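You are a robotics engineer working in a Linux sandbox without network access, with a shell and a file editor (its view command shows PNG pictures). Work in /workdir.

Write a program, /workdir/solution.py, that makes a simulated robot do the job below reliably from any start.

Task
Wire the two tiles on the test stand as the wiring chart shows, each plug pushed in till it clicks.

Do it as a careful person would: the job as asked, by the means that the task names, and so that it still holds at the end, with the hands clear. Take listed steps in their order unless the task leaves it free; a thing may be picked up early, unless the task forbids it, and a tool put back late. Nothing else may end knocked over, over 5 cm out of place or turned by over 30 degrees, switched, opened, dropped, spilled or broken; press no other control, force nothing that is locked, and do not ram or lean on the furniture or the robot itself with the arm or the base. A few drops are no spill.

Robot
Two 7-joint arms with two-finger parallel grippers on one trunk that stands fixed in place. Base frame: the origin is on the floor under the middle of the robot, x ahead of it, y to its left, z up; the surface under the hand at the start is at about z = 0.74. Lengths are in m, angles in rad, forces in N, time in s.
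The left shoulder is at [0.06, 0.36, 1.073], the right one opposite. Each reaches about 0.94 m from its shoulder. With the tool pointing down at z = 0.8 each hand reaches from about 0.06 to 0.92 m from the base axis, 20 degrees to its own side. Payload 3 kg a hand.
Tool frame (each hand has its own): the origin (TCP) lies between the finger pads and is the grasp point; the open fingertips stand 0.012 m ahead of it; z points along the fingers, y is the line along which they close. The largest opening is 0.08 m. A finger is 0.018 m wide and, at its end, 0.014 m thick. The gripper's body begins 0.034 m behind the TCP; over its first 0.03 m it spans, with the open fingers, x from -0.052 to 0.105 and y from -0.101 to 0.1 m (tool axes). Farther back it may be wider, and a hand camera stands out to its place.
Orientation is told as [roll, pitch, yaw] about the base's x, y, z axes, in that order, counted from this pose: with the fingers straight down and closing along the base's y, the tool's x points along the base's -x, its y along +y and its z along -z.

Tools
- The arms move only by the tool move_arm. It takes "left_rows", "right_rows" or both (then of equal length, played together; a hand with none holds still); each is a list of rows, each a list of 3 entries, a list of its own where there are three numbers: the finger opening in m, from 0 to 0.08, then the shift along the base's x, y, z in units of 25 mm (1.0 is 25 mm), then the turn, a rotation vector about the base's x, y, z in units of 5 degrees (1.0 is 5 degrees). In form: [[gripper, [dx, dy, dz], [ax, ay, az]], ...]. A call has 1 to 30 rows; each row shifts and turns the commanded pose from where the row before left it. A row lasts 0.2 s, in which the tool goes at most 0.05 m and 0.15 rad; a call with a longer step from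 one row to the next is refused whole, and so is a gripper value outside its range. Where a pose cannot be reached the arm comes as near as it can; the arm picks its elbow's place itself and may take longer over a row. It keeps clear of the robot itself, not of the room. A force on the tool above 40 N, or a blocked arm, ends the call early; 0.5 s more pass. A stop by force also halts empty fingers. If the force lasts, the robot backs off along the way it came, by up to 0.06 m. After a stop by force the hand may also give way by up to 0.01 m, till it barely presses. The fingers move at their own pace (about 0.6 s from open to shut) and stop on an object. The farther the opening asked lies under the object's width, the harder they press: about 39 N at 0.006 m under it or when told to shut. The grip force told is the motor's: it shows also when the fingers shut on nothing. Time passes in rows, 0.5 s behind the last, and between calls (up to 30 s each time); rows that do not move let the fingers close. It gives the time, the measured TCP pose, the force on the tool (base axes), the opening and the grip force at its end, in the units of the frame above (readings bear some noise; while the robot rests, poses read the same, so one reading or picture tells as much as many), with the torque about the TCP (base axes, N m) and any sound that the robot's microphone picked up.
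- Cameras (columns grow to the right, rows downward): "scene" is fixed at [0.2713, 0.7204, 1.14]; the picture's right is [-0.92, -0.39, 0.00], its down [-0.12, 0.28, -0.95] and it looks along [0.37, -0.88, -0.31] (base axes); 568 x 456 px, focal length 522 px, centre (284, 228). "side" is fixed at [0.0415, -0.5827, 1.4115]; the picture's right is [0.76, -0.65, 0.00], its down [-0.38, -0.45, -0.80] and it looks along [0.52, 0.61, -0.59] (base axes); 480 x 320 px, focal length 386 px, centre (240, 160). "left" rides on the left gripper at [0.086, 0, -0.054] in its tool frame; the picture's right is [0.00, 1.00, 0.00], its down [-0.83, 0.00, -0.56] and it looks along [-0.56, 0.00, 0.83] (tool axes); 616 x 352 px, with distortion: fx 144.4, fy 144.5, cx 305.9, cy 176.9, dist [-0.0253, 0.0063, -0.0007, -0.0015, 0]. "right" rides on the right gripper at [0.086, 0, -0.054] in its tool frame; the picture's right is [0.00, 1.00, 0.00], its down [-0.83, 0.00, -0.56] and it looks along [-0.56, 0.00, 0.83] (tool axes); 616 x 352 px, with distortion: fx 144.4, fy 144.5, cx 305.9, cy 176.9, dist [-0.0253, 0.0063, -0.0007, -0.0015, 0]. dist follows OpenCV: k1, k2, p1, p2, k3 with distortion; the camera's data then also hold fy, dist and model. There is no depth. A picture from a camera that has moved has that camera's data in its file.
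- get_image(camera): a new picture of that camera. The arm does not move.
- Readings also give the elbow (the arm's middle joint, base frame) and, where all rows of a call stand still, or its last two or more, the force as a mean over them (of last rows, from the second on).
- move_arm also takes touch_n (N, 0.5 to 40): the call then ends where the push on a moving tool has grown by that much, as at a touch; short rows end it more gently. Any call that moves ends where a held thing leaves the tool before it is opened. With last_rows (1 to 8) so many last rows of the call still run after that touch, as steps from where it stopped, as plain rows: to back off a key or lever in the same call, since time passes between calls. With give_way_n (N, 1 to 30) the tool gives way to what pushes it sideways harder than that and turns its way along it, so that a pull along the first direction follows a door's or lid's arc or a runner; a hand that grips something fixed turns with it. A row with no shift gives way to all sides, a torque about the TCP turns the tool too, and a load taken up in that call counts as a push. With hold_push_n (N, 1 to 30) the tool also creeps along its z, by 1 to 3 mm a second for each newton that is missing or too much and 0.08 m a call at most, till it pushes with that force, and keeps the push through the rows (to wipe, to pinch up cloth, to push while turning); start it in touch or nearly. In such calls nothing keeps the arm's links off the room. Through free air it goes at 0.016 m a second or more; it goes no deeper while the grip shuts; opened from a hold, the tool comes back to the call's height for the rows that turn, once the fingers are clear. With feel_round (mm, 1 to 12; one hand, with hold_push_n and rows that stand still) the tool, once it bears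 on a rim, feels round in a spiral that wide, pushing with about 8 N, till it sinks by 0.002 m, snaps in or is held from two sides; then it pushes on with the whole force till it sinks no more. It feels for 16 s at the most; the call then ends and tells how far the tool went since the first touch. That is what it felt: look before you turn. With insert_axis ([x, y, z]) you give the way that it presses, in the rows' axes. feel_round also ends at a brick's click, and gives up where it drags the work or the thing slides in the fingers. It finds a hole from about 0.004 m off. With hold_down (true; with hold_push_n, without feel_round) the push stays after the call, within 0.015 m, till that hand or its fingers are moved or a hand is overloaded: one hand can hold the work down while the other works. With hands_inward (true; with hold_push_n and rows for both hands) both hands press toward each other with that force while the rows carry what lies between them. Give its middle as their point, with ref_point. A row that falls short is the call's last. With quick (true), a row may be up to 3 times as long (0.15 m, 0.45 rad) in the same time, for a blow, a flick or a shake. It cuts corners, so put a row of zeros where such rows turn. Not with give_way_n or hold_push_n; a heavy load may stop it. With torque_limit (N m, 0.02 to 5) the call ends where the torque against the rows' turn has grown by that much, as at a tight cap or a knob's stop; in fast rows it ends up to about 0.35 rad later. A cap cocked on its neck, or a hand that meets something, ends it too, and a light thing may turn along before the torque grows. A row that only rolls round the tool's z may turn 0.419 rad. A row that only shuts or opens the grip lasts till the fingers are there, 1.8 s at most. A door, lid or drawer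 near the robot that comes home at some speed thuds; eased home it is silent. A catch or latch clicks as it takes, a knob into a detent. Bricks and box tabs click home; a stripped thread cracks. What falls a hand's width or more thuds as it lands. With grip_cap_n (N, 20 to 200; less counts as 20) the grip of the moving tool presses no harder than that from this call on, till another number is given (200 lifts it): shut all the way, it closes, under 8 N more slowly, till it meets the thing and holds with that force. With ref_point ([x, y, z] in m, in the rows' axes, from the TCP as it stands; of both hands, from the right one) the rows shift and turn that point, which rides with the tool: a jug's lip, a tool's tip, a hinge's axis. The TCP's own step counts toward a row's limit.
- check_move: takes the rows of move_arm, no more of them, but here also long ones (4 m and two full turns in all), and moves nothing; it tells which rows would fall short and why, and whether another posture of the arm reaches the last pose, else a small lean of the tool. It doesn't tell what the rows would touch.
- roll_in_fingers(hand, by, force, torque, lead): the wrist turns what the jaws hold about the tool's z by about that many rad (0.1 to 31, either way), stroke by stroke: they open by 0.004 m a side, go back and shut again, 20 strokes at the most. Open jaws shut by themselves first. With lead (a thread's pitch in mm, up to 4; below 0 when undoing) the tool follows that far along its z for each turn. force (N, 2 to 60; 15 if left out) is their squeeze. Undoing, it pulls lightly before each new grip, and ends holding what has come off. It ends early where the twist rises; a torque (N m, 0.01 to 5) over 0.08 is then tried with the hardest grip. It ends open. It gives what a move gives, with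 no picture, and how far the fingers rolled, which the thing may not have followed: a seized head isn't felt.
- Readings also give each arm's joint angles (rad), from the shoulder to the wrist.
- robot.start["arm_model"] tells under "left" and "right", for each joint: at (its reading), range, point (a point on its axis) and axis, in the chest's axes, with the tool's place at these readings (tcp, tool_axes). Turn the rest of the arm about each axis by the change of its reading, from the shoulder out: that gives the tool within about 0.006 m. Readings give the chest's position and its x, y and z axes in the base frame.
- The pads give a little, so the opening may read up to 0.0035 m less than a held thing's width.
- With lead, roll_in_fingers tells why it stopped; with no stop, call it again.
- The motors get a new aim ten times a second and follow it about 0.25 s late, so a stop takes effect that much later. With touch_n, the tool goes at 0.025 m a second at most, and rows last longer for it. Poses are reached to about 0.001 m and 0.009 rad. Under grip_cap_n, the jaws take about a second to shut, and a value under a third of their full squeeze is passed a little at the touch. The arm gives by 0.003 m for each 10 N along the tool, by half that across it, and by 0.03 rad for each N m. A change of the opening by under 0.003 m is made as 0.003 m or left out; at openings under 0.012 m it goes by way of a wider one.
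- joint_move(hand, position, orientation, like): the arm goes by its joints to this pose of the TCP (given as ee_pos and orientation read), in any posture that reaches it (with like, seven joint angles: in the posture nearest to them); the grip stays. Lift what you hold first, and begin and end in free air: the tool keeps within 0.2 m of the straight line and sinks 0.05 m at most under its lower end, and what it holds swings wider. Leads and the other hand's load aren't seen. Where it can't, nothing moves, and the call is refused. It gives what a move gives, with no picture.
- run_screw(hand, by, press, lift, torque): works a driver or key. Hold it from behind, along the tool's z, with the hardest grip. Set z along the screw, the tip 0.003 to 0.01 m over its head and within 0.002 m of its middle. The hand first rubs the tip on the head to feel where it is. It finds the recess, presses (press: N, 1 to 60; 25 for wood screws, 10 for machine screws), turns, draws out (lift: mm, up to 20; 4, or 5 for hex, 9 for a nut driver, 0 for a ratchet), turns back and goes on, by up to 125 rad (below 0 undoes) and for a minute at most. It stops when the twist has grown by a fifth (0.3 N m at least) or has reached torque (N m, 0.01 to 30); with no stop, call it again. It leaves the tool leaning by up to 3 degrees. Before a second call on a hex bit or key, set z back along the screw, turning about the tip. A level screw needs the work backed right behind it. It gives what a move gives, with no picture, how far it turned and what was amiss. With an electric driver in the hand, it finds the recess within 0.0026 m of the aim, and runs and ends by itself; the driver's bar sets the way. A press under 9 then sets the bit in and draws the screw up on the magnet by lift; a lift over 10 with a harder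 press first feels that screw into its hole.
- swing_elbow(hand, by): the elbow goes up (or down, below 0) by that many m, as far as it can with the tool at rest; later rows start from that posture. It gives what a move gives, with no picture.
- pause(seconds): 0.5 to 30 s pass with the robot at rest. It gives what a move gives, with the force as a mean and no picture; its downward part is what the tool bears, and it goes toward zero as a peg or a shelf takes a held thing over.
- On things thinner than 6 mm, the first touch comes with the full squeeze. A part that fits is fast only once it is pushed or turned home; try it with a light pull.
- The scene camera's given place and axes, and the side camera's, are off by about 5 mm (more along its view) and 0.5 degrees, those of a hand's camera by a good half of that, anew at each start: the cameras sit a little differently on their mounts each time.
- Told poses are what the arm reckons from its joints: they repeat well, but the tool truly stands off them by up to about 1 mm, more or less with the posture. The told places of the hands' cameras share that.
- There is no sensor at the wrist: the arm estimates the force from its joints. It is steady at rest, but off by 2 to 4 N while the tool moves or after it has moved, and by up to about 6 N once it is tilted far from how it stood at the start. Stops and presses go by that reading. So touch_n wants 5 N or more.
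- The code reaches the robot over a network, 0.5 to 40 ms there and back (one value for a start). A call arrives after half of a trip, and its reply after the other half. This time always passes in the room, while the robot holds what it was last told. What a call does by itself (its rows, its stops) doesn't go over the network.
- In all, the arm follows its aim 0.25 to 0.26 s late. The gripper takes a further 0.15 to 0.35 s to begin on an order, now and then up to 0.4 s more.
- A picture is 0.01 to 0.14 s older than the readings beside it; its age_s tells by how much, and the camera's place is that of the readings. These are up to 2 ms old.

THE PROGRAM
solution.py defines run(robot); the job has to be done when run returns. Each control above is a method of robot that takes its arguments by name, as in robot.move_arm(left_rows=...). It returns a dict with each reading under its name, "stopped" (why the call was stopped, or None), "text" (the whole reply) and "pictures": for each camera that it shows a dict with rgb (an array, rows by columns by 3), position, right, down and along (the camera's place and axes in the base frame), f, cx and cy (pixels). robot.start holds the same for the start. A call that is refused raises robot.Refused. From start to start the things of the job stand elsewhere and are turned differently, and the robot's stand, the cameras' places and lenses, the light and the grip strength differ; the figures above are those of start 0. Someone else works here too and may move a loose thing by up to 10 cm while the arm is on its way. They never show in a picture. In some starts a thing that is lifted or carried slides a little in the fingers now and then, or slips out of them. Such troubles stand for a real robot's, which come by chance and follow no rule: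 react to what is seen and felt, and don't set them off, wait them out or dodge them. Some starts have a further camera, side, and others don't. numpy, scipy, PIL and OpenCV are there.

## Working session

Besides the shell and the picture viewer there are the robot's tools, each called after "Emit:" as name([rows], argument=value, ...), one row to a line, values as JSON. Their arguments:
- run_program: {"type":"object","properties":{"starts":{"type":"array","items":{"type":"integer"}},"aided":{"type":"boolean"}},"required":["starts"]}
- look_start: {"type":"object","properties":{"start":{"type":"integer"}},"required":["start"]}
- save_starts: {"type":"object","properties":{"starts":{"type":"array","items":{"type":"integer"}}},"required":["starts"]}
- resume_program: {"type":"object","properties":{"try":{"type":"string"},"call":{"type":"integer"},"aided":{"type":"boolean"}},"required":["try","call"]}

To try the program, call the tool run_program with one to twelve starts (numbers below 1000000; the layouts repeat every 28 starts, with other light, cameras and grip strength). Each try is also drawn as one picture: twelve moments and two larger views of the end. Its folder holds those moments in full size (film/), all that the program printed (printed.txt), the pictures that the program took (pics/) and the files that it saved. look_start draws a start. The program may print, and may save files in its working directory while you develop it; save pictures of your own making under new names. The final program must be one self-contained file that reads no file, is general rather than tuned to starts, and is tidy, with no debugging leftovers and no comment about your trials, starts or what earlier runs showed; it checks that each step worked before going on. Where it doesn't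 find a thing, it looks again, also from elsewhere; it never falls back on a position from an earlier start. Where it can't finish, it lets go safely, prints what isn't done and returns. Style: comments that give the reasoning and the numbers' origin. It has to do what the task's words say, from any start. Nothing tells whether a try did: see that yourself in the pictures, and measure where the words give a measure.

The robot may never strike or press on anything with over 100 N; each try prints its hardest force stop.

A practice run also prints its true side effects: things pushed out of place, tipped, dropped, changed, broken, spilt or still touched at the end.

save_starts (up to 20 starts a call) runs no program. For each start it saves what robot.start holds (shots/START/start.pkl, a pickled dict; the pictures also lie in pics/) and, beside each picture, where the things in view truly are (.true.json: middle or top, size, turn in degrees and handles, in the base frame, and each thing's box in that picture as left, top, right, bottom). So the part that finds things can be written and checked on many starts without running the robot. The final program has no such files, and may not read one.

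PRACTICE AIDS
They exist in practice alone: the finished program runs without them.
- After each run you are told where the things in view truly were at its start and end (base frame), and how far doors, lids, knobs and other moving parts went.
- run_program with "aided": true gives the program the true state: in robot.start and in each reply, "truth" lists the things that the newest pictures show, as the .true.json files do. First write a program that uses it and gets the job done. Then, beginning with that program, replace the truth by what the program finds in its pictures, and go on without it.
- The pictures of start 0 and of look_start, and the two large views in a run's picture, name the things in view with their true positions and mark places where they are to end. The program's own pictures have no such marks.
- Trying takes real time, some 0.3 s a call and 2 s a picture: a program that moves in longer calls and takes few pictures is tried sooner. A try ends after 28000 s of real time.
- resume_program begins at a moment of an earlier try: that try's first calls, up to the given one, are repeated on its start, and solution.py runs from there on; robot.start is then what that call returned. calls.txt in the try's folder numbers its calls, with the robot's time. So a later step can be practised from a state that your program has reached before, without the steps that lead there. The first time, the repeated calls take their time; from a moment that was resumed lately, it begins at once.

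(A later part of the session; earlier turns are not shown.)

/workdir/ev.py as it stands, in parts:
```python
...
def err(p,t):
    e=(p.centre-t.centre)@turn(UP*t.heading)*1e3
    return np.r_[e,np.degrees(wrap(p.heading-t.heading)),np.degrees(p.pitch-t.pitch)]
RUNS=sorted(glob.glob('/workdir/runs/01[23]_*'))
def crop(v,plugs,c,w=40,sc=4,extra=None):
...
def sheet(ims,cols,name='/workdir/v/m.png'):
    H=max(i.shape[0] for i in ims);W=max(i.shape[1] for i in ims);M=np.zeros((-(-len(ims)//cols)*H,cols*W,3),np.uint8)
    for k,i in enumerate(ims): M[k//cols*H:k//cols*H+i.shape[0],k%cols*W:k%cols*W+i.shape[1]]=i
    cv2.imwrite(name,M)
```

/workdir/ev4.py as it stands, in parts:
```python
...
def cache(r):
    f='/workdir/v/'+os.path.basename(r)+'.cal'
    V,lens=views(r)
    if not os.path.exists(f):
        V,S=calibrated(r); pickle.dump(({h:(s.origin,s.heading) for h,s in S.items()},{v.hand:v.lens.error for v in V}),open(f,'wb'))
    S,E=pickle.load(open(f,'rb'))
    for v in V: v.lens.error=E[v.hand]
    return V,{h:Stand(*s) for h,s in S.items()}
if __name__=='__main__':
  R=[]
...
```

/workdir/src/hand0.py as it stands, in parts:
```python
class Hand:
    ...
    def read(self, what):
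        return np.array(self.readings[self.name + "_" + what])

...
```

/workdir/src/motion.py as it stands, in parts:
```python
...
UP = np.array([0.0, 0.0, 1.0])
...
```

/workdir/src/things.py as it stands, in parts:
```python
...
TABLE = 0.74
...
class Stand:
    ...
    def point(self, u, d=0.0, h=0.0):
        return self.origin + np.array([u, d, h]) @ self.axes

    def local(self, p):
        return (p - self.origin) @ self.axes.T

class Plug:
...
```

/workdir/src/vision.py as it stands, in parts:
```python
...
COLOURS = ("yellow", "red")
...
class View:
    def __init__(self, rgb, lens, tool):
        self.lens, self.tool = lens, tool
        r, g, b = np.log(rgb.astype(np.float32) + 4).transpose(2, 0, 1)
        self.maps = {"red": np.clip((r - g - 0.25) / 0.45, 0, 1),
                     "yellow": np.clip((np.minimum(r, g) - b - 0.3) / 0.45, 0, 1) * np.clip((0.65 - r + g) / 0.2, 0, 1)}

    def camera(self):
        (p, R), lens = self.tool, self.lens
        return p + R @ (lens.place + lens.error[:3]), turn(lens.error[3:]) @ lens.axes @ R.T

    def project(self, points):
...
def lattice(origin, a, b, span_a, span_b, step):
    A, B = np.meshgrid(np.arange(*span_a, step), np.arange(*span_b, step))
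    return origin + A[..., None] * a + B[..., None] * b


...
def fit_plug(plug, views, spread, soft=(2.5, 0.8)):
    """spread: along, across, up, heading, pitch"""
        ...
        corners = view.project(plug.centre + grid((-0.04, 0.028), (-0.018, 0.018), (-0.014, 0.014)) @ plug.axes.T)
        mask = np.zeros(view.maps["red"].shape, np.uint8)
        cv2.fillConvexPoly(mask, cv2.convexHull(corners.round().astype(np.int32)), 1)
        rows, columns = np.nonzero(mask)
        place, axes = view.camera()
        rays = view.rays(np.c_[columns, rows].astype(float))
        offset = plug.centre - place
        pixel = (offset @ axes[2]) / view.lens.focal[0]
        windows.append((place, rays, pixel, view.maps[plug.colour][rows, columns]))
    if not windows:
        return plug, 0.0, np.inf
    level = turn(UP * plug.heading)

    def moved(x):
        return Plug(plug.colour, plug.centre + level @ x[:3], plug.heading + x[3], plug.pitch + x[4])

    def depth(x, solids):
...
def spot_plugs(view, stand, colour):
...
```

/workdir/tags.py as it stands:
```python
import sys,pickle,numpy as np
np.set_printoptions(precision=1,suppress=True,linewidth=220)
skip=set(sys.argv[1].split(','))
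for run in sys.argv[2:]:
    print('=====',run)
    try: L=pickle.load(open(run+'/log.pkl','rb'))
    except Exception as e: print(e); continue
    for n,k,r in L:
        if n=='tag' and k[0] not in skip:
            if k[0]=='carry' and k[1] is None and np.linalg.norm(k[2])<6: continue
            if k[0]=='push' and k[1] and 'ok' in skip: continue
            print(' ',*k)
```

View /workdir/v/m.png

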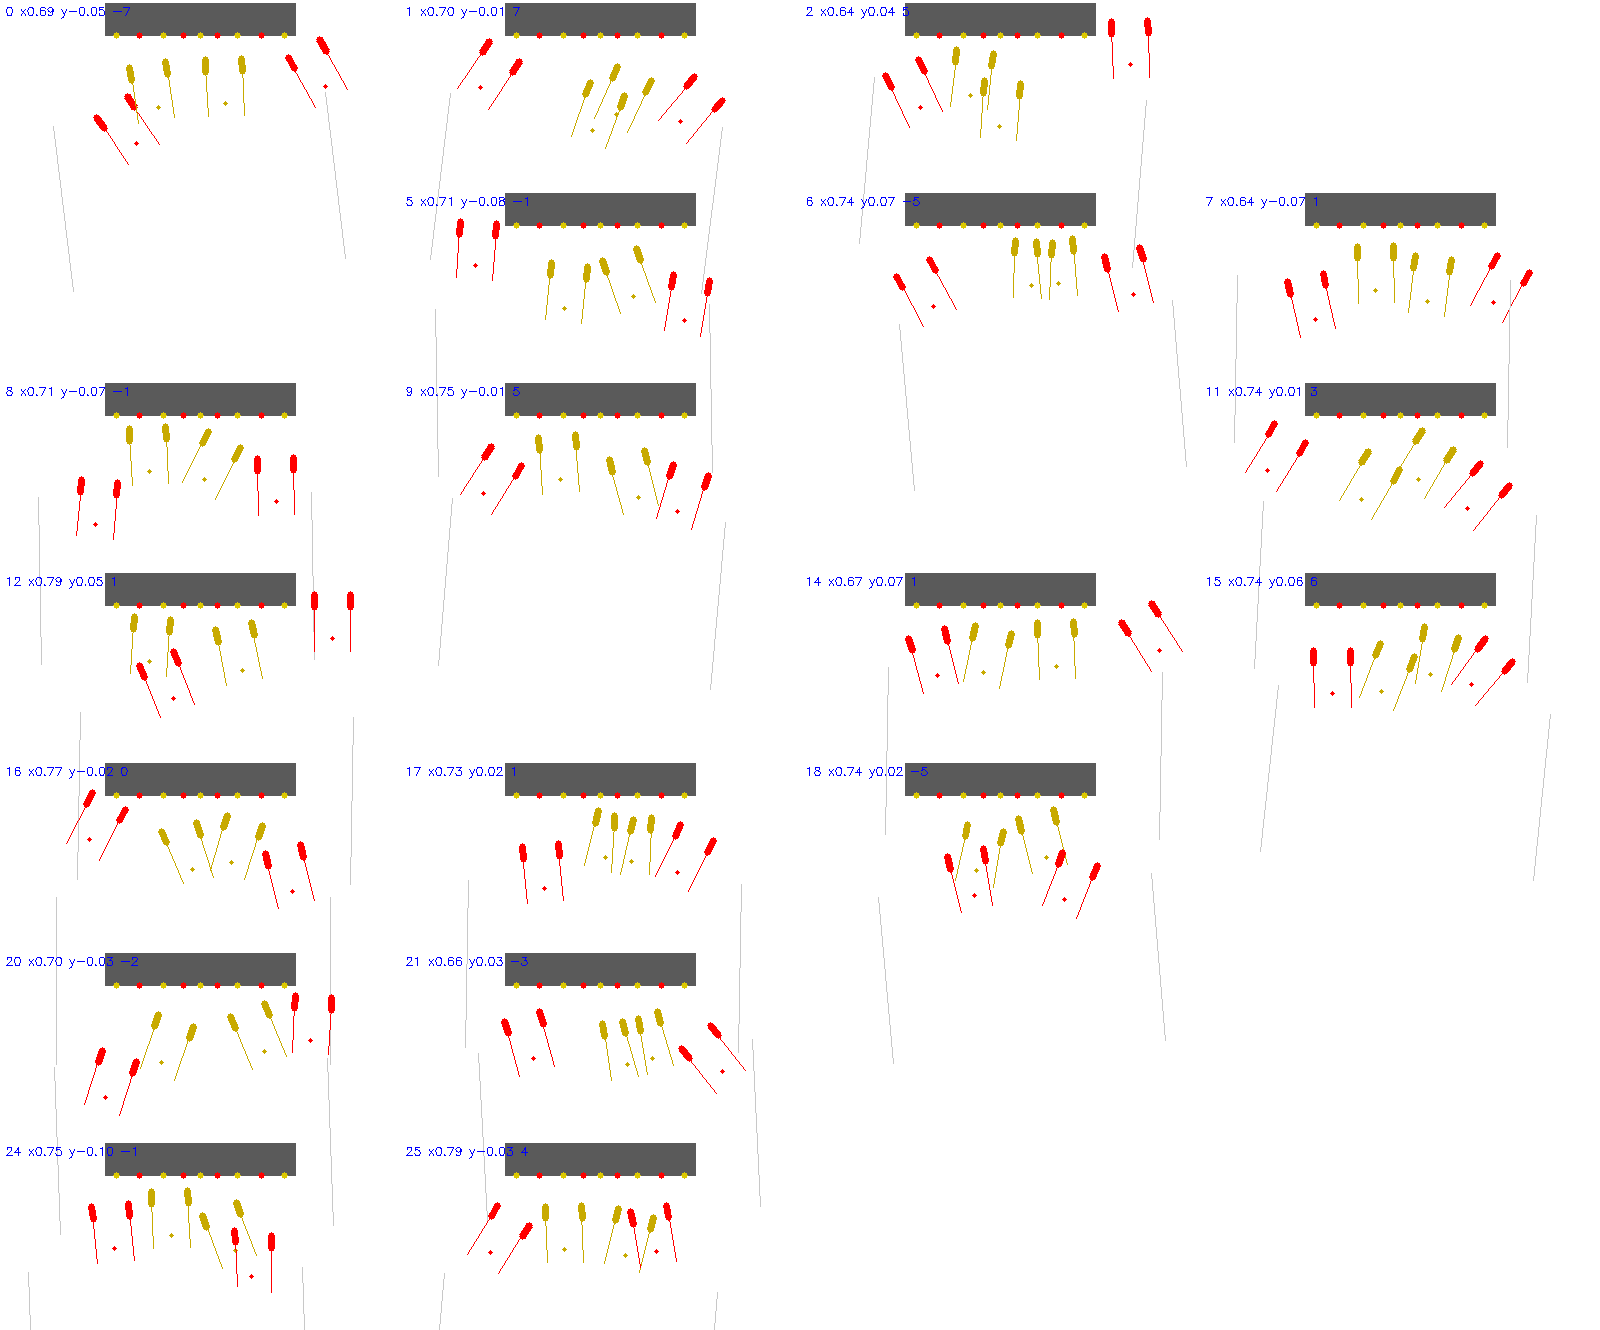

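```bash
cd /workdir && cat > ov.py <<'EOF'
exec(open('/workdir/ev4.py').read().split("if __name__")[0])
ims=[]
for r in sys.argv[1:]:
    V,S=cache(r); st=S['left']
    for v in V:
        if v.tag=='over':
            P=lattice(st.point(0,0,0.004-SOCKET_HEIGHT),st.right,-st.inward,(-0.4,0.4),(-0.06,0.32),0.002)
            m=v.project(P).astype(np.float32); im=cv2.remap(v.rgb[:,:,::-1],m[...,0],m[...,1],cv2.INTER_LINEAR)
            cv2.putText(im,f'{r[-6:]} {v.i} {v.hand[0]}',(2,10),0,0.4,(255,255,255),1); ims.append(im)
sheet(ims,4)
EOF
python3 ov.py runs/013_start4 runs/013_start7; python3 tags.py pic,hold,ok runs/013_start4 runs/013_start7
```

```text
===== runs/013_start4
  lead yellow (-0.120 0.086 0.747 h6 p0) (-0.024 0.077 0.747 h6 p0) 1 driver DATA 0.001
  pick driver DATA right (-0.024 0.077 0.747 h6 p0) 0
  pick tile A IN left (-0.115 0.083 0.747 h26 p0) 0
  lead yellow (-0.025 0.150 0.747 h-3 p0) (0.071 0.155 0.747 h-3 p0) 1 tile B IN 0.023
  pick tile B IN right (0.071 0.155 0.747 h-3 p0) 0
  slid lifted [ 1.3  0.3 -9.3] 34.0 0.0147
  slid stage [ 1.3  0.1 -8.4] 34.0 0.0147
  slid front [ 0.9  0.3 -8.4] 34.0 0.0147
  push False None None  30:0 27:8 27:15 27:22 26:23 25:26 24:30 21:27 20:32 17:26 15:24 13:23 12:28 9:27 9:34 8:36 [-1.8  0.8 18.5]
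  pick tile A OUT left (-0.031 0.146 0.747 h56 p0) 0
  slid lifted [ 0.7  0.4 -0.5] 3.0000000000000004 0.015
  slid stage [ 0.7 -0.9 -0.8] 3.0000000000000004 0.015
  slid front [ 0.7 -0.2  0. ] 3.0000000000000004 0.015
  lead red (-0.377 -0.010 0.747 h-27 p0) (-0.292 0.033 0.747 h-27 p0) 1 tile A 5V 0.113
  pick tile A 5V left (-0.292 0.033 0.747 h-27 p0) 0
  pick driver 5V A left (-0.361 -0.007 0.747 h38 p0) -24
  lead red (0.152 0.134 0.747 h-16 p0) (0.244 0.160 0.747 h-16 p0) 0 tile B 5V 0.043
  pick tile B 5V right (0.152 0.134 0.747 h-16 p0) 0
  pick driver 5V B right (0.252 0.160 0.747 h-52 p0) 0
===== runs/013_start7
  lead yellow (-0.113 0.074 0.747 h1 p0) (-0.018 0.074 0.747 h1 p0) 1 driver DATA 0.001
  pick driver DATA right (-0.018 0.074 0.747 h1 p0) 0
  pick tile A IN left (-0.112 0.072 0.747 h14 p0) 0
  lead yellow (0.037 0.099 0.747 h-7 p0) (0.131 0.110 0.747 h-7 p0) 1 tile B IN 0.014
  pick tile B IN right (0.131 0.110 0.747 h-7 p0) 0
  slid front [ 0.3  1.7 -0.2] 1.0 0.0152
  push False None None  30:-0 28:9 28:16 28:22 28:25 28:31 28:37 [-3.6 -0.2 18.9]
  GAVE UP tile A OUT ValueError('min() iterable argument is empty')
  lead red (-0.292 0.167 0.747 h13 p0) (-0.199 0.145 0.747 h13 p0) 1 tile A 5V 0.076
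  pick tile A 5V left (-0.199 0.145 0.747 h13 p0) 0
  pick driver 5V A left (-0.293 0.163 0.747 h58 p0) 0
  lead red (0.246 0.096 0.747 h-28 p0) (0.330 0.141 0.747 h-28 p0) 0 tile B 5V 0.082
  pick tile B 5V right (0.246 0.096 0.747 h-28 p0) 0
  slid front [ 0.7  1.6 -0.2] 0.0 0.0127
  pick driver 5V B right (0.331 0.139 0.747 h-55 p0) 0
```

View /workdir/v/m.png

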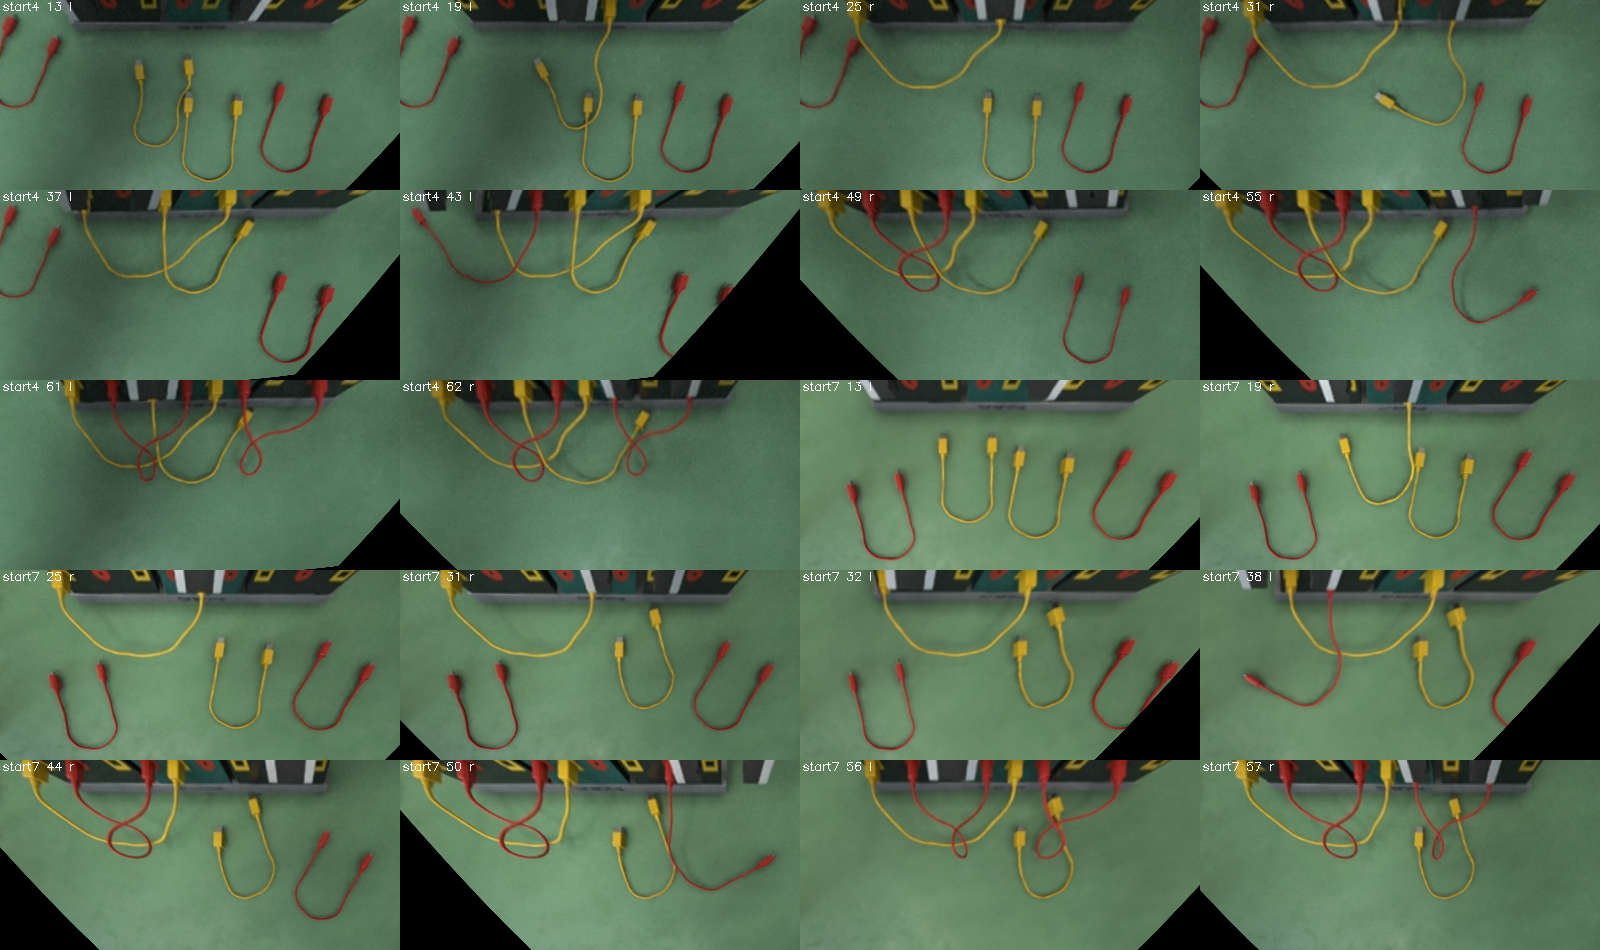

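```bash
cd /workdir && cat > ev2.py <<'EOF'
exec(open('/workdir/ev4.py').read().split("if __name__")[0])
E=[];miss=[];fp=[];ims=[]
for r in RUNS:
    V,S=cache(r); st=S['left']
    for v in V:
        if v.tag!='over' or v.tipped: continue
        t0=time.time()
        for c in COLOURS:
            found=[]
            for p,s in spot_plugs(v,st,c):
                f=fit_plug(p,[v],(0.006,0.006,0,0.4,0)); q=f[0]
                g=fit_plug(Plug(c,q.centre,q.heading+np.pi),[v],(0.006,0.006,0,0.4,0))
                found.append((q,s,f[1],f[2],g[2]))
            T=[t for t in v.plugs if t.colour==c and t.centre[2]<0.795]
            used=set()
            for t in T:
                d=[np.linalg.norm((f[0].centre-t.centre)[:2]) for f in found]; l=st.local(t.centre); rel=v.camera()[0]-t.centre
                if d and min(d)<0.015:
                    k=int(np.argmin(d)); used.add(k); e=err(found[k][0],t); E.append(np.r_[e,found[k][1:],abs(rel[1]),t.centre[2]])
                    if (abs(e[3])>15 or np.abs(e[:2]).max()>6) and abs(rel[1])<0.3: print('BAD',r[-6:],v.i,c,l*1e3,e,np.round(found[k][1:],2).tolist(),round(rel[1],2)); ims.append(crop(v,[(found[k][0],(255,0,255))],t.centre,30,3,'BAD'))
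                else:
                    miss.append((r[-6:],v.i,c,l*1e3,round(rel[1],2)))
                    if abs(rel[1])<0.3: ims.append(crop(v,[],t.centre,30,3,'miss'))
            for k,f in enumerate(found):
                if k not in used:
                    fp.append((r[-6:],v.i,c,st.local(f[0].centre)*1e3,f[0].centre[1],np.round(f[1:],2).tolist()))
                    if f[2]>0.75 and f[0].centre[1]<0.36: ims.append(crop(v,[(f[0],(255,0,255))],f[0].centre,30,3,'fp %.2f %.2f'%(f[2],f[3])))
print('time',time.time()-t0)
E=np.array(E); np.set_printoptions(precision=2)
for q in(1,10,50,90,99): print(q,np.percentile(E[E[:,9]<0.3],q,0))
print(len(E),'miss',len(miss),sum(abs(m[-1])<0.3 for m in miss),'fp',len(fp),len(ims))
sheet(ims[:48],8)
EOF
time python3 ev2.py
```

```text
BAD start2 31 yellow [-117.2   29.1  -53.8] [ -1.4   2.2  -1.2 178.8  10. ] [1.09, 0.98, -0.35, -0.45] -0.11
BAD start2 32 yellow [-117.2   29.1  -53.8] [  -0.4    1.1   -1.2 -171.2   10. ] [1.07, 0.99, -0.36, -0.46] 0.05
BAD start3 37 red [-168.1   46.8  -50.7] [ -0.8  -2.8  -4.3 -15.3  22. ] [1.16, 0.95, -0.31, -0.22] 0.02
BAD start3 43 red [-164.1   43.7  -50.7] [  -1.8   -2.9   -4.3 -176.6   27. ] [0.62, 0.91, -0.23, -0.3] 0.0
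BAD start3 44 yellow [-57.2  26.5 -54.7] [  -1.9    0.2   -0.3 -177.1    3. ] [1.18, 0.99, -0.4, -0.42] -0.24
BAD start3 50 red [-164.1   43.7  -50.7] [ -1.9   5.1  -4.3 -19.   27. ] [1.1, 0.73, -0.13, -0.05] -0.27
BAD start3 51 yellow [-57.2  26.5 -55.7] [  2.1  -4.9   0.7 -77.3   2. ] [1.2, 0.93, -0.32, -0.39] 0.05
BAD start3 51 red [-164.1   43.7  -50.7] [ -1.   -1.7  -4.3 176.   27. ] [0.67, 0.82, -0.19, -0.3] -0.06
BAD start3 52 red [-164.1   43.7  -50.7] [ -2.2   4.7  -4.3 -19.   27. ] [1.1, 0.71, -0.14, -0.06] -0.26
BAD start4 13 yellow [-24.9 150.2 -54.4] [  -2.9    1.3   -0.6 -164.2    0. ] [1.07, 0.93, -0.32, -0.43] 0.05
BAD start5 47 red [-263.2   20.5  -54.4] [ -0.1  -1.4  -0.6 178.5   0. ] [1.16, 0.93, -0.26, -0.21] -0.1
BAD start5 60 red [-263.2   20.5  -54.4] [   0.1   -1.2   -0.6 -179.9    0. ] [1.16, 0.89, -0.26, -0.24] -0.16
BAD start6 13 yellow [134.7  64.5 -54.4] [ -4.1   1.2  -0.6 174.    0. ] [1.15, 0.98, -0.35, -0.44] 0.23
BAD start8 44 yellow [ 15.4  58.4 -55.7] [  -0.5   -0.     0.7 -177.1    0. ] [1.04, 0.98, -0.33, -0.41] -0.17
BAD start8 56 yellow [ 15.4  58.4 -55.7] [   0.4   -0.2    0.7 -174.5    0. ] [1.18, 0.99, -0.42, -0.45] 0.12
time 1.6387858390808105
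1 [  -4.79   -4.64   -4.29 -176.47    0.      0.8     0.73   -0.49   -0.44    0.      0.75]
10 [-3.11 -1.39 -1.26 -1.98  0.    1.12  0.94 -0.46 -0.37  0.03  0.75]
50 [-0.97 -0.2  -0.34 -0.01  0.    1.23  0.98 -0.4  -0.28  0.12  0.75]
90 [ 0.15  1.03  1.49  1.54  0.    1.28  1.   -0.32 -0.22  0.26  0.75]
99 [  0.92   2.14   1.49 162.21  26.65   1.29   1.    -0.14  -0.06   0.29   0.75]
405 miss 4 0 fp 1467 522
real	3m31.243s
user	3m30.532s
sys	0m0.728s
```

View /workdir/v/m.png

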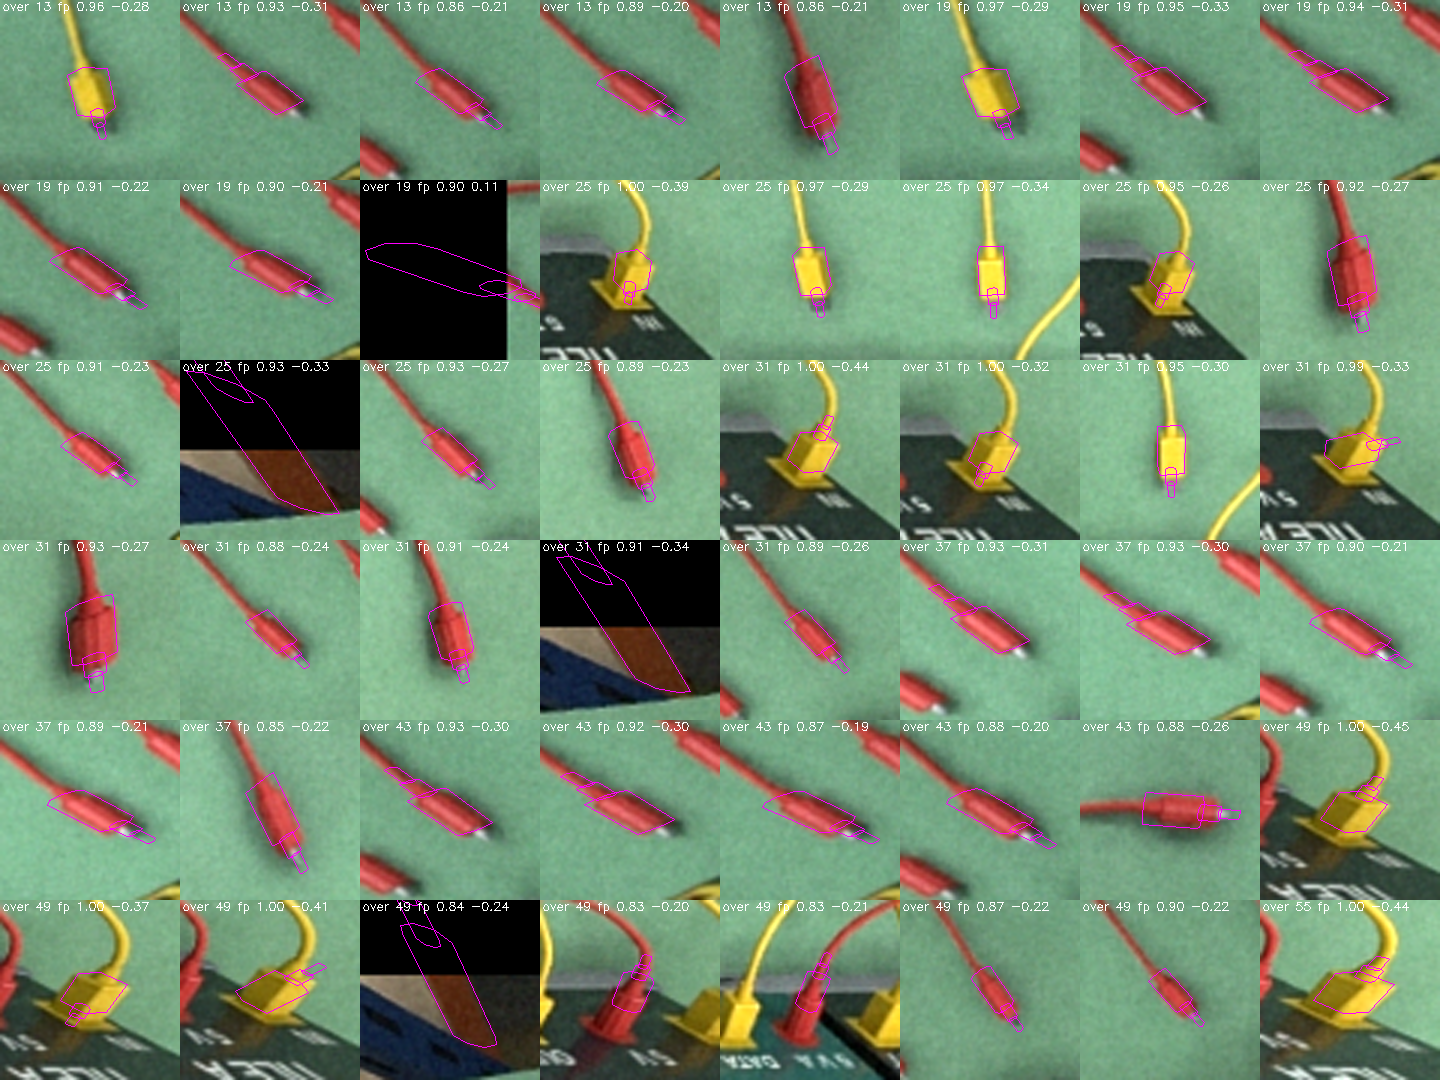

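```bash
cd /workdir && cat > ev5.py <<'EOF'
exec(open('/workdir/ev4.py').read().split("if __name__")[0])
rng=np.random.default_rng(0)
E=[];ims=[]
for r in RUNS:
    V,S=cache(r)
    for a,b in zip(V,V[1:]):
        if a.tag!='above' or b.tag!='near' or not b.plugs or b.tipped: continue
        t=min(b.plugs,key=lambda p:np.linalg.norm(p.centre-b.tool[0]+UP*0.058))
        if np.linalg.norm(t.centre-b.tool[0]+UP*0.058)>0.02: continue
        p=Plug(t.colour,np.r_[t.centre[:2]+rng.normal(0,0.003,2),TABLE+0.007],t.heading+rng.normal(0,0.1))
        t0=time.time()
        p1,f1,c1=fit_plug(p,[a],(0.01,0.01,0,0.4,0))
        p2,f2,c2=fit_plug(p1,[a,b],(0.005,0.005,0.003,0.3,0.2))
        e=err(p2,t); E.append(np.r_[err(p1,t),e,f2,c2,t.colour=='red',time.time()-t0])
        if np.abs(e[:3]).max()>2.2 or abs(e[3])>4 or abs(e[4])>4 or abs(t.pitch)>0.05:
            print(r[-6:],b.i,t.colour,'pitch',round(np.degrees(t.pitch)),err(p1,t),e,round(f2,2),round(c2,2)); ims+=[crop(v,[(p2,(255,0,255))],t.centre,30,3) for v in(a,b)]
E=np.array(E); np.set_printoptions(precision=2)
for c in(0,1):
  for q in(2,10,50,90,98): print(c,q,np.percentile(E[E[:,-2]==c],q,0))
sheet(ims[:48],8)
EOF
time python3 ev5.py
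```

```text
start0 15 yellow pitch 0 [-1.8  0.9  0.  -0.3  0. ] [-0.8  0.8 -2.2 -0.4 17.7] 0.96 -0.4
start0 21 yellow pitch 0 [-1.3  0.1  0.   0.   0. ] [-1.2  0.3 -1.   0.1 18.1] 0.96 -0.39
start0 27 yellow pitch 0 [-1.1 -0.2  0.  -0.3  0. ] [-1.5 -0.1 -0.6  0.2 18.1] 0.97 -0.4
start0 33 yellow pitch 0 [-1.  -0.1  0.   0.7  0. ] [-0.6  0.1 -1.8  1.2 15.4] 0.96 -0.39
start0 39 red pitch 0 [-1.1  0.3  0.   0.1  0. ] [ 4.8  0.5 -7.4  0.3 23.2] 0.93 -0.37
start0 45 red pitch 0 [-0.8  0.6  0.   1.4  0. ] [ 5.6  0.7 -8.2  2.1 19.8] 0.92 -0.36
start0 51 red pitch 0 [-1.5 -1.3  0.   0.8  0. ] [ 2.8 -1.3 -5.3  1.1 16. ] 0.96 -0.4
start0 57 red pitch 0 [-0.9 -1.4  0.  -0.2  0. ] [ 1.1 -0.5 -2.3  0.3 -2. ] 0.95 -0.35
start1 15 yellow pitch -1 [-0.9 -0.4 -0.  -0.1  1. ] [-4.2 -0.5  1.9  0.2 13. ] 0.95 -0.4
start1 21 yellow pitch -1 [-2.7 -0.4 -0.   0.2  1. ] [-3.3 -0.1 -1.3  0.9 14.8] 0.96 -0.4
start1 27 yellow pitch 0 [-1.4 -0.2  0.  -0.4  0. ] [-5.4 -0.2  2.4  0.  12.3] 0.96 -0.4
start1 33 yellow pitch 0 [-2.5  0.7  0.   0.4  0. ] [-2.5  0.7 -1.5  0.8 11.7] 0.96 -0.4
start1 39 red pitch 0 [-1.9 -0.3  0.   0.5  0. ] [ 2.7 -0.2 -6.7  0.4 16.6] 0.95 -0.39
start1 45 red pitch 0 [-2.2  1.1  0.   0.9  0. ] [-0.1 -0.1 -3.   0.4 -1. ] 0.96 -0.38
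start1 51 red pitch 0 [-1.1  0.   0.  -0.3  0. ] [ 3.   0.2 -5.6 -0.1 19.1] 0.94 -0.39
start1 57 red pitch 0 [-0.7  0.3  0.  -0.7  0. ] [ 2.5  0.3 -4.6 -1.5 15.7] 0.95 -0.39
start2 15 yellow pitch 0 [0.8 2.2 0.  0.1 0. ] [-4.4  1.9  2.5 -0.4 17.9] 0.96 -0.4
start2 21 yellow pitch 0 [ 0.6  2.2  0.  -0.2  0. ] [-3.4  2.1  2.5 -1.1 16.1] 0.96 -0.4
start2 27 yellow pitch -12 [-9.2  1.1 -2.2 -0.1 12. ] [-14.3   0.9   5.9  -1.1  29.8] 0.94 -0.38
start2 34 red pitch 0 [-0.5  0.7  0.   0.5  0. ] [ 1.4  0.9 -3.1 -0.1 16.4] 0.94 -0.39
start3 15 yellow pitch 0 [-1.8 -0.3  0.   0.2  0. ] [-3.3 -0.1  0.3  0.4 17.5] 0.96 -0.4
start3 21 yellow pitch 0 [-1.8 -1.   0.  -0.2  0. ] [-3.  -0.7  0.4 -0.2 16.8] 0.96 -0.39
start3 27 yellow pitch 0 [-2.1 -0.4  0.   0.4  0. ] [-3.8 -0.3  0.6  0.3 15.5] 0.96 -0.4
start3 33 yellow pitch 0 [-1.3 -0.5  0.   0.   0. ] [-3.  -0.5  0.3  0.2 14.9] 0.96 -0.4
start3 39 red pitch 0 [-0.5 -0.5  0.   0.8  0. ] [ 3.2 -0.5 -5.   2.  12.8] 0.95 -0.39
start3 46 red pitch 0 [-1.2 -1.   0.   0.4  0. ] [ 2.  -0.9 -4.7  1.  17.9] 0.95 -0.38
start4 15 yellow pitch 0 [-1.3  0.   0.  -2.4  0. ] [-2.6  0.2  1.7 -2.   1.1] 0.98 -0.39
start4 21 yellow pitch 0 [-1.   0.7  0.  -0.1  0. ] [ 0.   0.6 -2.9  0.3 17.9] 0.96 -0.4
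start4 27 yellow pitch 0 [-2.8 -0.3  0.  -0.4  0. ] [-2.9  0.  -0.8 -0.3 15.5] 0.95 -0.39
start4 33 yellow pitch 0 [-2.3  0.2  0.   1.2  0. ] [-0.3  0.2 -4.   2.  17. ] 0.95 -0.4
start4 39 red pitch 0 [-1.1  1.1  0.   0.1  0. ] [ 3.9  0.8 -6.7  0.2 19.4] 0.95 -0.39
start4 45 red pitch 0 [-0.2  0.7  0.  -0.2  0. ] [ 2.5 -0.5 -3.1 -0.6 -1.7] 0.93 -0.35
start4 51 red pitch 0 [-0.5  0.   0.   0.2  0. ] [ 4.1  0.  -5.4  0.5 13.2] 0.94 -0.37
start4 57 red pitch 0 [-1.1 -0.1  0.  -1.   0. ] [ 3.5  0.2 -5.8 -1.5 12.1] 0.94 -0.37
start5 15 yellow pitch 0 [-1.8  0.2  0.  -1.   0. ] [-4.5  0.2  1.4 -0.5 14.5] 0.96 -0.4
start5 21 yellow pitch 0 [-3.   1.4  0.   0.4  0. ] [-2.2  1.6 -2.4  1.3 17.1] 0.97 -0.41
start5 27 yellow pitch 0 [-1.3  0.   0.  -0.1  0. ] [-4.9  0.2  2.4  0.1 14.8] 0.96 -0.4
start5 31 yellow pitch 0 [-1.1 -0.2  0.  -0.5  0. ] [-4.2  0.2  1.9  0.4 14.5] 0.96 -0.4
start5 37 yellow pitch 0 [-3.1  1.3  0.   0.1  0. ] [-2.6  1.5 -2.   1.4 18.7] 0.96 -0.4
start5 43 red pitch 0 [-2.1  1.6  0.   0.3  0. ] [ 3.9  1.6 -7.8  0.8 18.1] 0.93 -0.37
start5 50 red pitch 0 [-0.  -0.2  0.   0.1  0. ] [ 4.7  0.  -6.2 -0.  20.4] 0.94 -0.39
start5 56 red pitch 0 [-0.4  0.   0.  -0.4  0. ] [ 3.5 -0.1 -5.5 -1.  18. ] 0.93 -0.37
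start6 15 yellow pitch 0 [-2.   0.8  0.  -0.   0. ] [-7.2  0.7  2.5  0.2 13.4] 0.95 -0.4
start6 21 yellow pitch 0 [-2.2  0.9  0.  -0.8  0. ] [-8.   0.9  2.7 -0.6 13.6] 0.95 -0.4
start6 27 yellow pitch 0 [-1.  -0.8  0.  -0.3  0. ] [-3.7 -0.4  1.2  0.5 15.3] 0.97 -0.4
start6 33 yellow pitch 0 [-1.7  0.6  0.  -0.7  0. ] [-6.7  0.7  2.3 -0.5 13.5] 0.95 -0.4
start6 39 red pitch 0 [-0.7  1.5  0.   0.   0. ] [ 4.4  1.4 -6.8 -0.  19.6] 0.95 -0.39
start6 45 red pitch 0 [-0.5  1.3  0.   1.3  0. ] [ 4.   1.2 -6.2  1.8 17.9] 0.94 -0.39
start6 51 red pitch 0 [-0.7 -0.8  0.   0.8  0. ] [ 1.8 -0.8 -3.7  1.1 18.5] 0.95 -0.4
start6 57 red pitch 0 [-0.8 -0.2  0.   0.   0. ] [ 3.1 -0.3 -5.3  0.1 18.5] 0.94 -0.39
start7 15 yellow pitch 0 [-2.6 -1.9  0.  -0.7  0. ] [-3.  -2.1 -1.3 -0.9 13.7] 0.96 -0.39
start7 21 yellow pitch 0 [-1.6  1.   0.  -0.6  0. ] [-4.7  1.2  2.7 -0.2 15.1] 0.96 -0.39
start7 27 yellow pitch 0 [-3.6 -1.9  0.  -0.6  0. ] [-4.1 -2.  -2.  -0.9 14.7] 0.95 -0.39
start7 34 red pitch 0 [-0.5  0.6  0.   0.2  0. ] [ 1.7  0.6 -3.2  0.6 17.5] 0.95 -0.38
start7 40 red pitch 0 [-0.4  1.3  0.  -0.   0. ] [ 3.6  1.6 -4.7  0.6 17.8] 0.93 -0.38
start7 46 red pitch 0 [-2.7 -1.4  0.   0.3  0. ] [ 2.3 -1.2 -6.5  0.3 14.7] 0.94 -0.38
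start7 52 red pitch 0 [-1.9 -1.2  0.  -1.1  0. ] [ 2.4 -1.3 -5.6 -1.8  9.3] 0.94 -0.38
start8 15 yellow pitch 0 [-0.9 -0.8  0.  -0.6  0. ] [-3.2 -0.8  1.2 -0.6 16. ] 0.96 -0.4
start8 21 yellow pitch 0 [ 0.4 -0.6  0.  -1.3  0. ] [-2.2 -0.3  1.4 -0.9 15.2] 0.97 -0.4
start8 27 yellow pitch 0 [-0.5 -1.4  0.  -1.3  0. ] [-2.8 -1.2  1.6 -1.  14.8] 0.97 -0.41
start8 34 red pitch 0 [-1.1 -0.3  0.  -0.7  0. ] [ 2.8 -0.5 -5.  -1.  17.2] 0.94 -0.38
start8 40 red pitch 0 [-0.8  0.2  0.   1.5  0. ] [ 4.5  0.5 -6.9  2.2 20.1] 0.92 -0.38
start8 46 red pitch 0 [ 0.9 -1.2  0.   0.3  0. ] [ 3.1 -1.  -3.1  0.2 14.1] 0.95 -0.4
start8 52 red pitch 0 [ 0.6 -0.6  0.  -1.   0. ] [ 3.3 -0.5 -4.1 -1.8 14.2] 0.95 -0.38
start9 15 yellow pitch 0 [-1.1  0.7  0.  -0.   0. ] [-2.6  0.8  0.2  0.2 15.7] 0.96 -0.4
start9 21 yellow pitch 0 [-1.3  1.4  0.  -0.5  0. ] [-4.1  1.6  0.5 -0.7 13.1] 0.96 -0.4
start9 27 yellow pitch 0 [-2.2  1.   0.  -0.6  0. ] [-6.5  1.2  2.8  0.2 13.5] 0.95 -0.39
start9 33 yellow pitch 0 [-2.2  0.7  0.   0.8  0. ] [-2.3  0.7 -1.6  1.8 13.6] 0.95 -0.4
start9 37 yellow pitch 0 [-2.   0.2  0.  -0.6  0. ] [-3.3  0.4 -0.8 -0.7 14.6] 0.95 -0.39
start9 43 red pitch 0 [-1.2  0.9  0.  -0.5  0. ] [ 3.7  0.9 -6.9 -0.5 17.7] 0.95 -0.39
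start9 49 red pitch 0 [-1.3  0.7  0.  -0.2  0. ] [ 4.2  0.9 -7.8  0.6 19.6] 0.93 -0.39
start9 55 red pitch 0 [-1.5  1.   0.   0.2  0. ] [ 0.9  1.1 -3.6  0.  16.8] 0.95 -0.39
start9 61 red pitch 0 [-1.9  0.2  0.  -0.9  0. ] [ 1.2  0.1 -4.1 -1.4 11.9] 0.96 -0.4
0 2 [-4.98 -1.86 -0.54 -1.59  0.   -9.48 -2.01 -3.16 -1.31  9.15  0.95 -0.41  0.    0.25]
0 10 [-2.83 -0.84  0.   -0.86  0.   -6.54 -0.74 -2.01 -0.94 13.07  0.95 -0.4   0.    0.31]
0 50 [-1.73  0.05  0.   -0.23  0.   -3.26  0.23  0.47  0.09 15.06  0.96 -0.4   0.    0.36]
0 90 [-0.83  1.32  0.    0.39  0.   -1.15  1.48  2.59  1.27 17.96  0.97 -0.39  0.    0.42]
0 98 [ 0.65  2.18  0.    0.92  3.64 -0.21  1.95  3.56  1.87 21.33  0.97 -0.39  0.    0.43]
1 2 [-2.39 -1.37  0.   -1.05  0.    0.53 -1.27 -7.93 -1.77 -1.79  0.92 -0.4   1.    0.26]
1 10 [-1.93 -1.22  0.   -0.87  0.    1.28 -1.   -7.26 -1.43 10.1   0.93 -0.4   1.    0.33]
1 50 [-0.88  0.11  0.    0.09  0.    3.09  0.06 -5.36  0.26 17.34  0.94 -0.39  1.    0.41]
1 90 [-0.24  1.24  0.    0.86  0.    4.47  1.19 -3.12  1.58 19.78  0.95 -0.37  1.    0.47]
1 98 [ 0.72  1.53  0.    1.45  0.    5.06  1.56 -2.76  2.15 21.36  0.96 -0.35  1.    0.52]
real	0m30.252s
user	0m29.849s
sys	0m0.461s
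```

View /workdir/v/m.png

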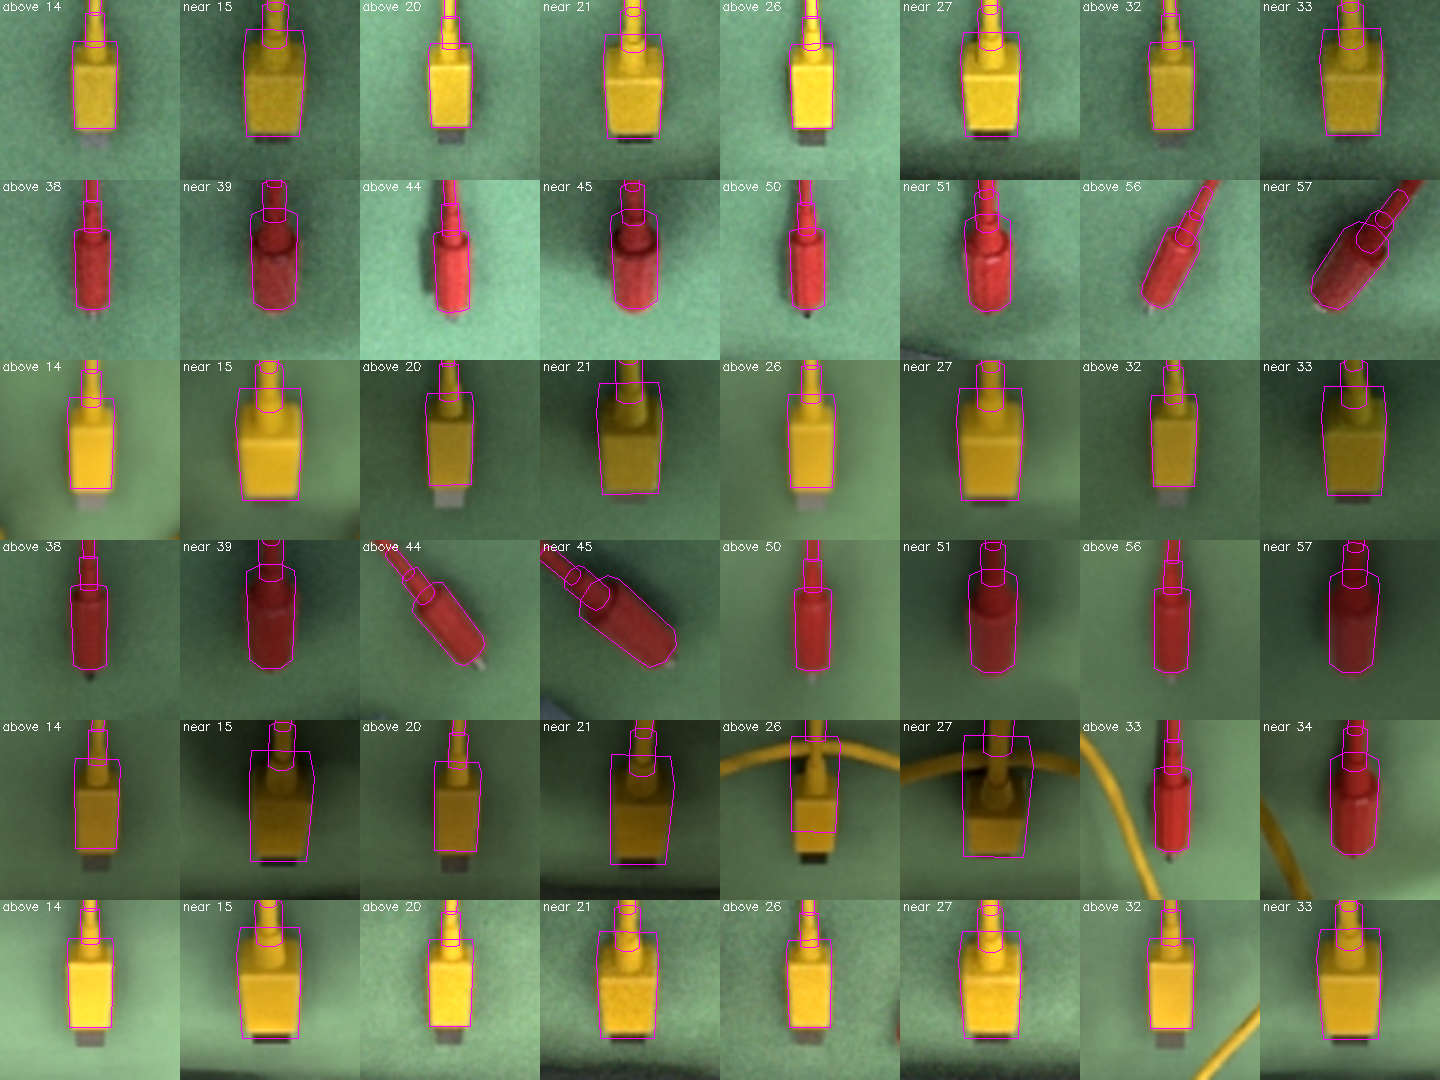

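```bash
cd /workdir && python3 - <<'EOF'
import re
s=open('src/vision.py').read()
s=s.replace('''np.clip((0.65 - r + g) / 0.2, 0, 1)}
''','''np.clip((0.65 - r + g) / 0.2, 0, 1)}
        warmth = rgb[..., 0].astype(np.float32) - rgb[..., 2]
        full = np.maximum(cv2.dilate(cv2.GaussianBlur(warmth, (0, 0), 0.7), np.ones((5, 5))), 10)
        self.outlines = {colour: np.minimum(hue, np.clip(2 * warmth / full - 0.45, 0, 1)) for colour, hue in self.maps.items()}
''')
s=s.replace("view.maps[plug.colour][rows, columns]","view.outlines[plug.colour][rows, columns]")
open('src/vision.py','w').write(s)
EOF
cat > ev6.py <<'EOF'
exec(open('/workdir/ev4.py').read().split("if __name__")[0])
ims=[]
for r in RUNS[::2]:
    V,S=cache(r)
    for tag in('near','stage'):
      for c in COLOURS:
        v=[v for v in V if v.tag==tag and v.plugs and not v.tipped and min(v.plugs,key=lambda p:np.linalg.norm(p.centre-v.tool[0])).colour==c]
        if not v: continue
        v=v[min(1,len(v)-1)]; t=min(v.plugs,key=lambda p:np.linalg.norm(p.centre-v.tool[0]))
        ims.append(crop(v,[(t,(255,0,255))],t.centre,28,3)); k=v.rgb
        v.rgb=(np.dstack([v.outlines[c]]*3)*180).astype(np.uint8); ims.append(crop(v,[],t.centre,28,3)); v.rgb=k
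sheet(ims,8)
EOF
python3 ev6.py
```

```text
(no output)
```

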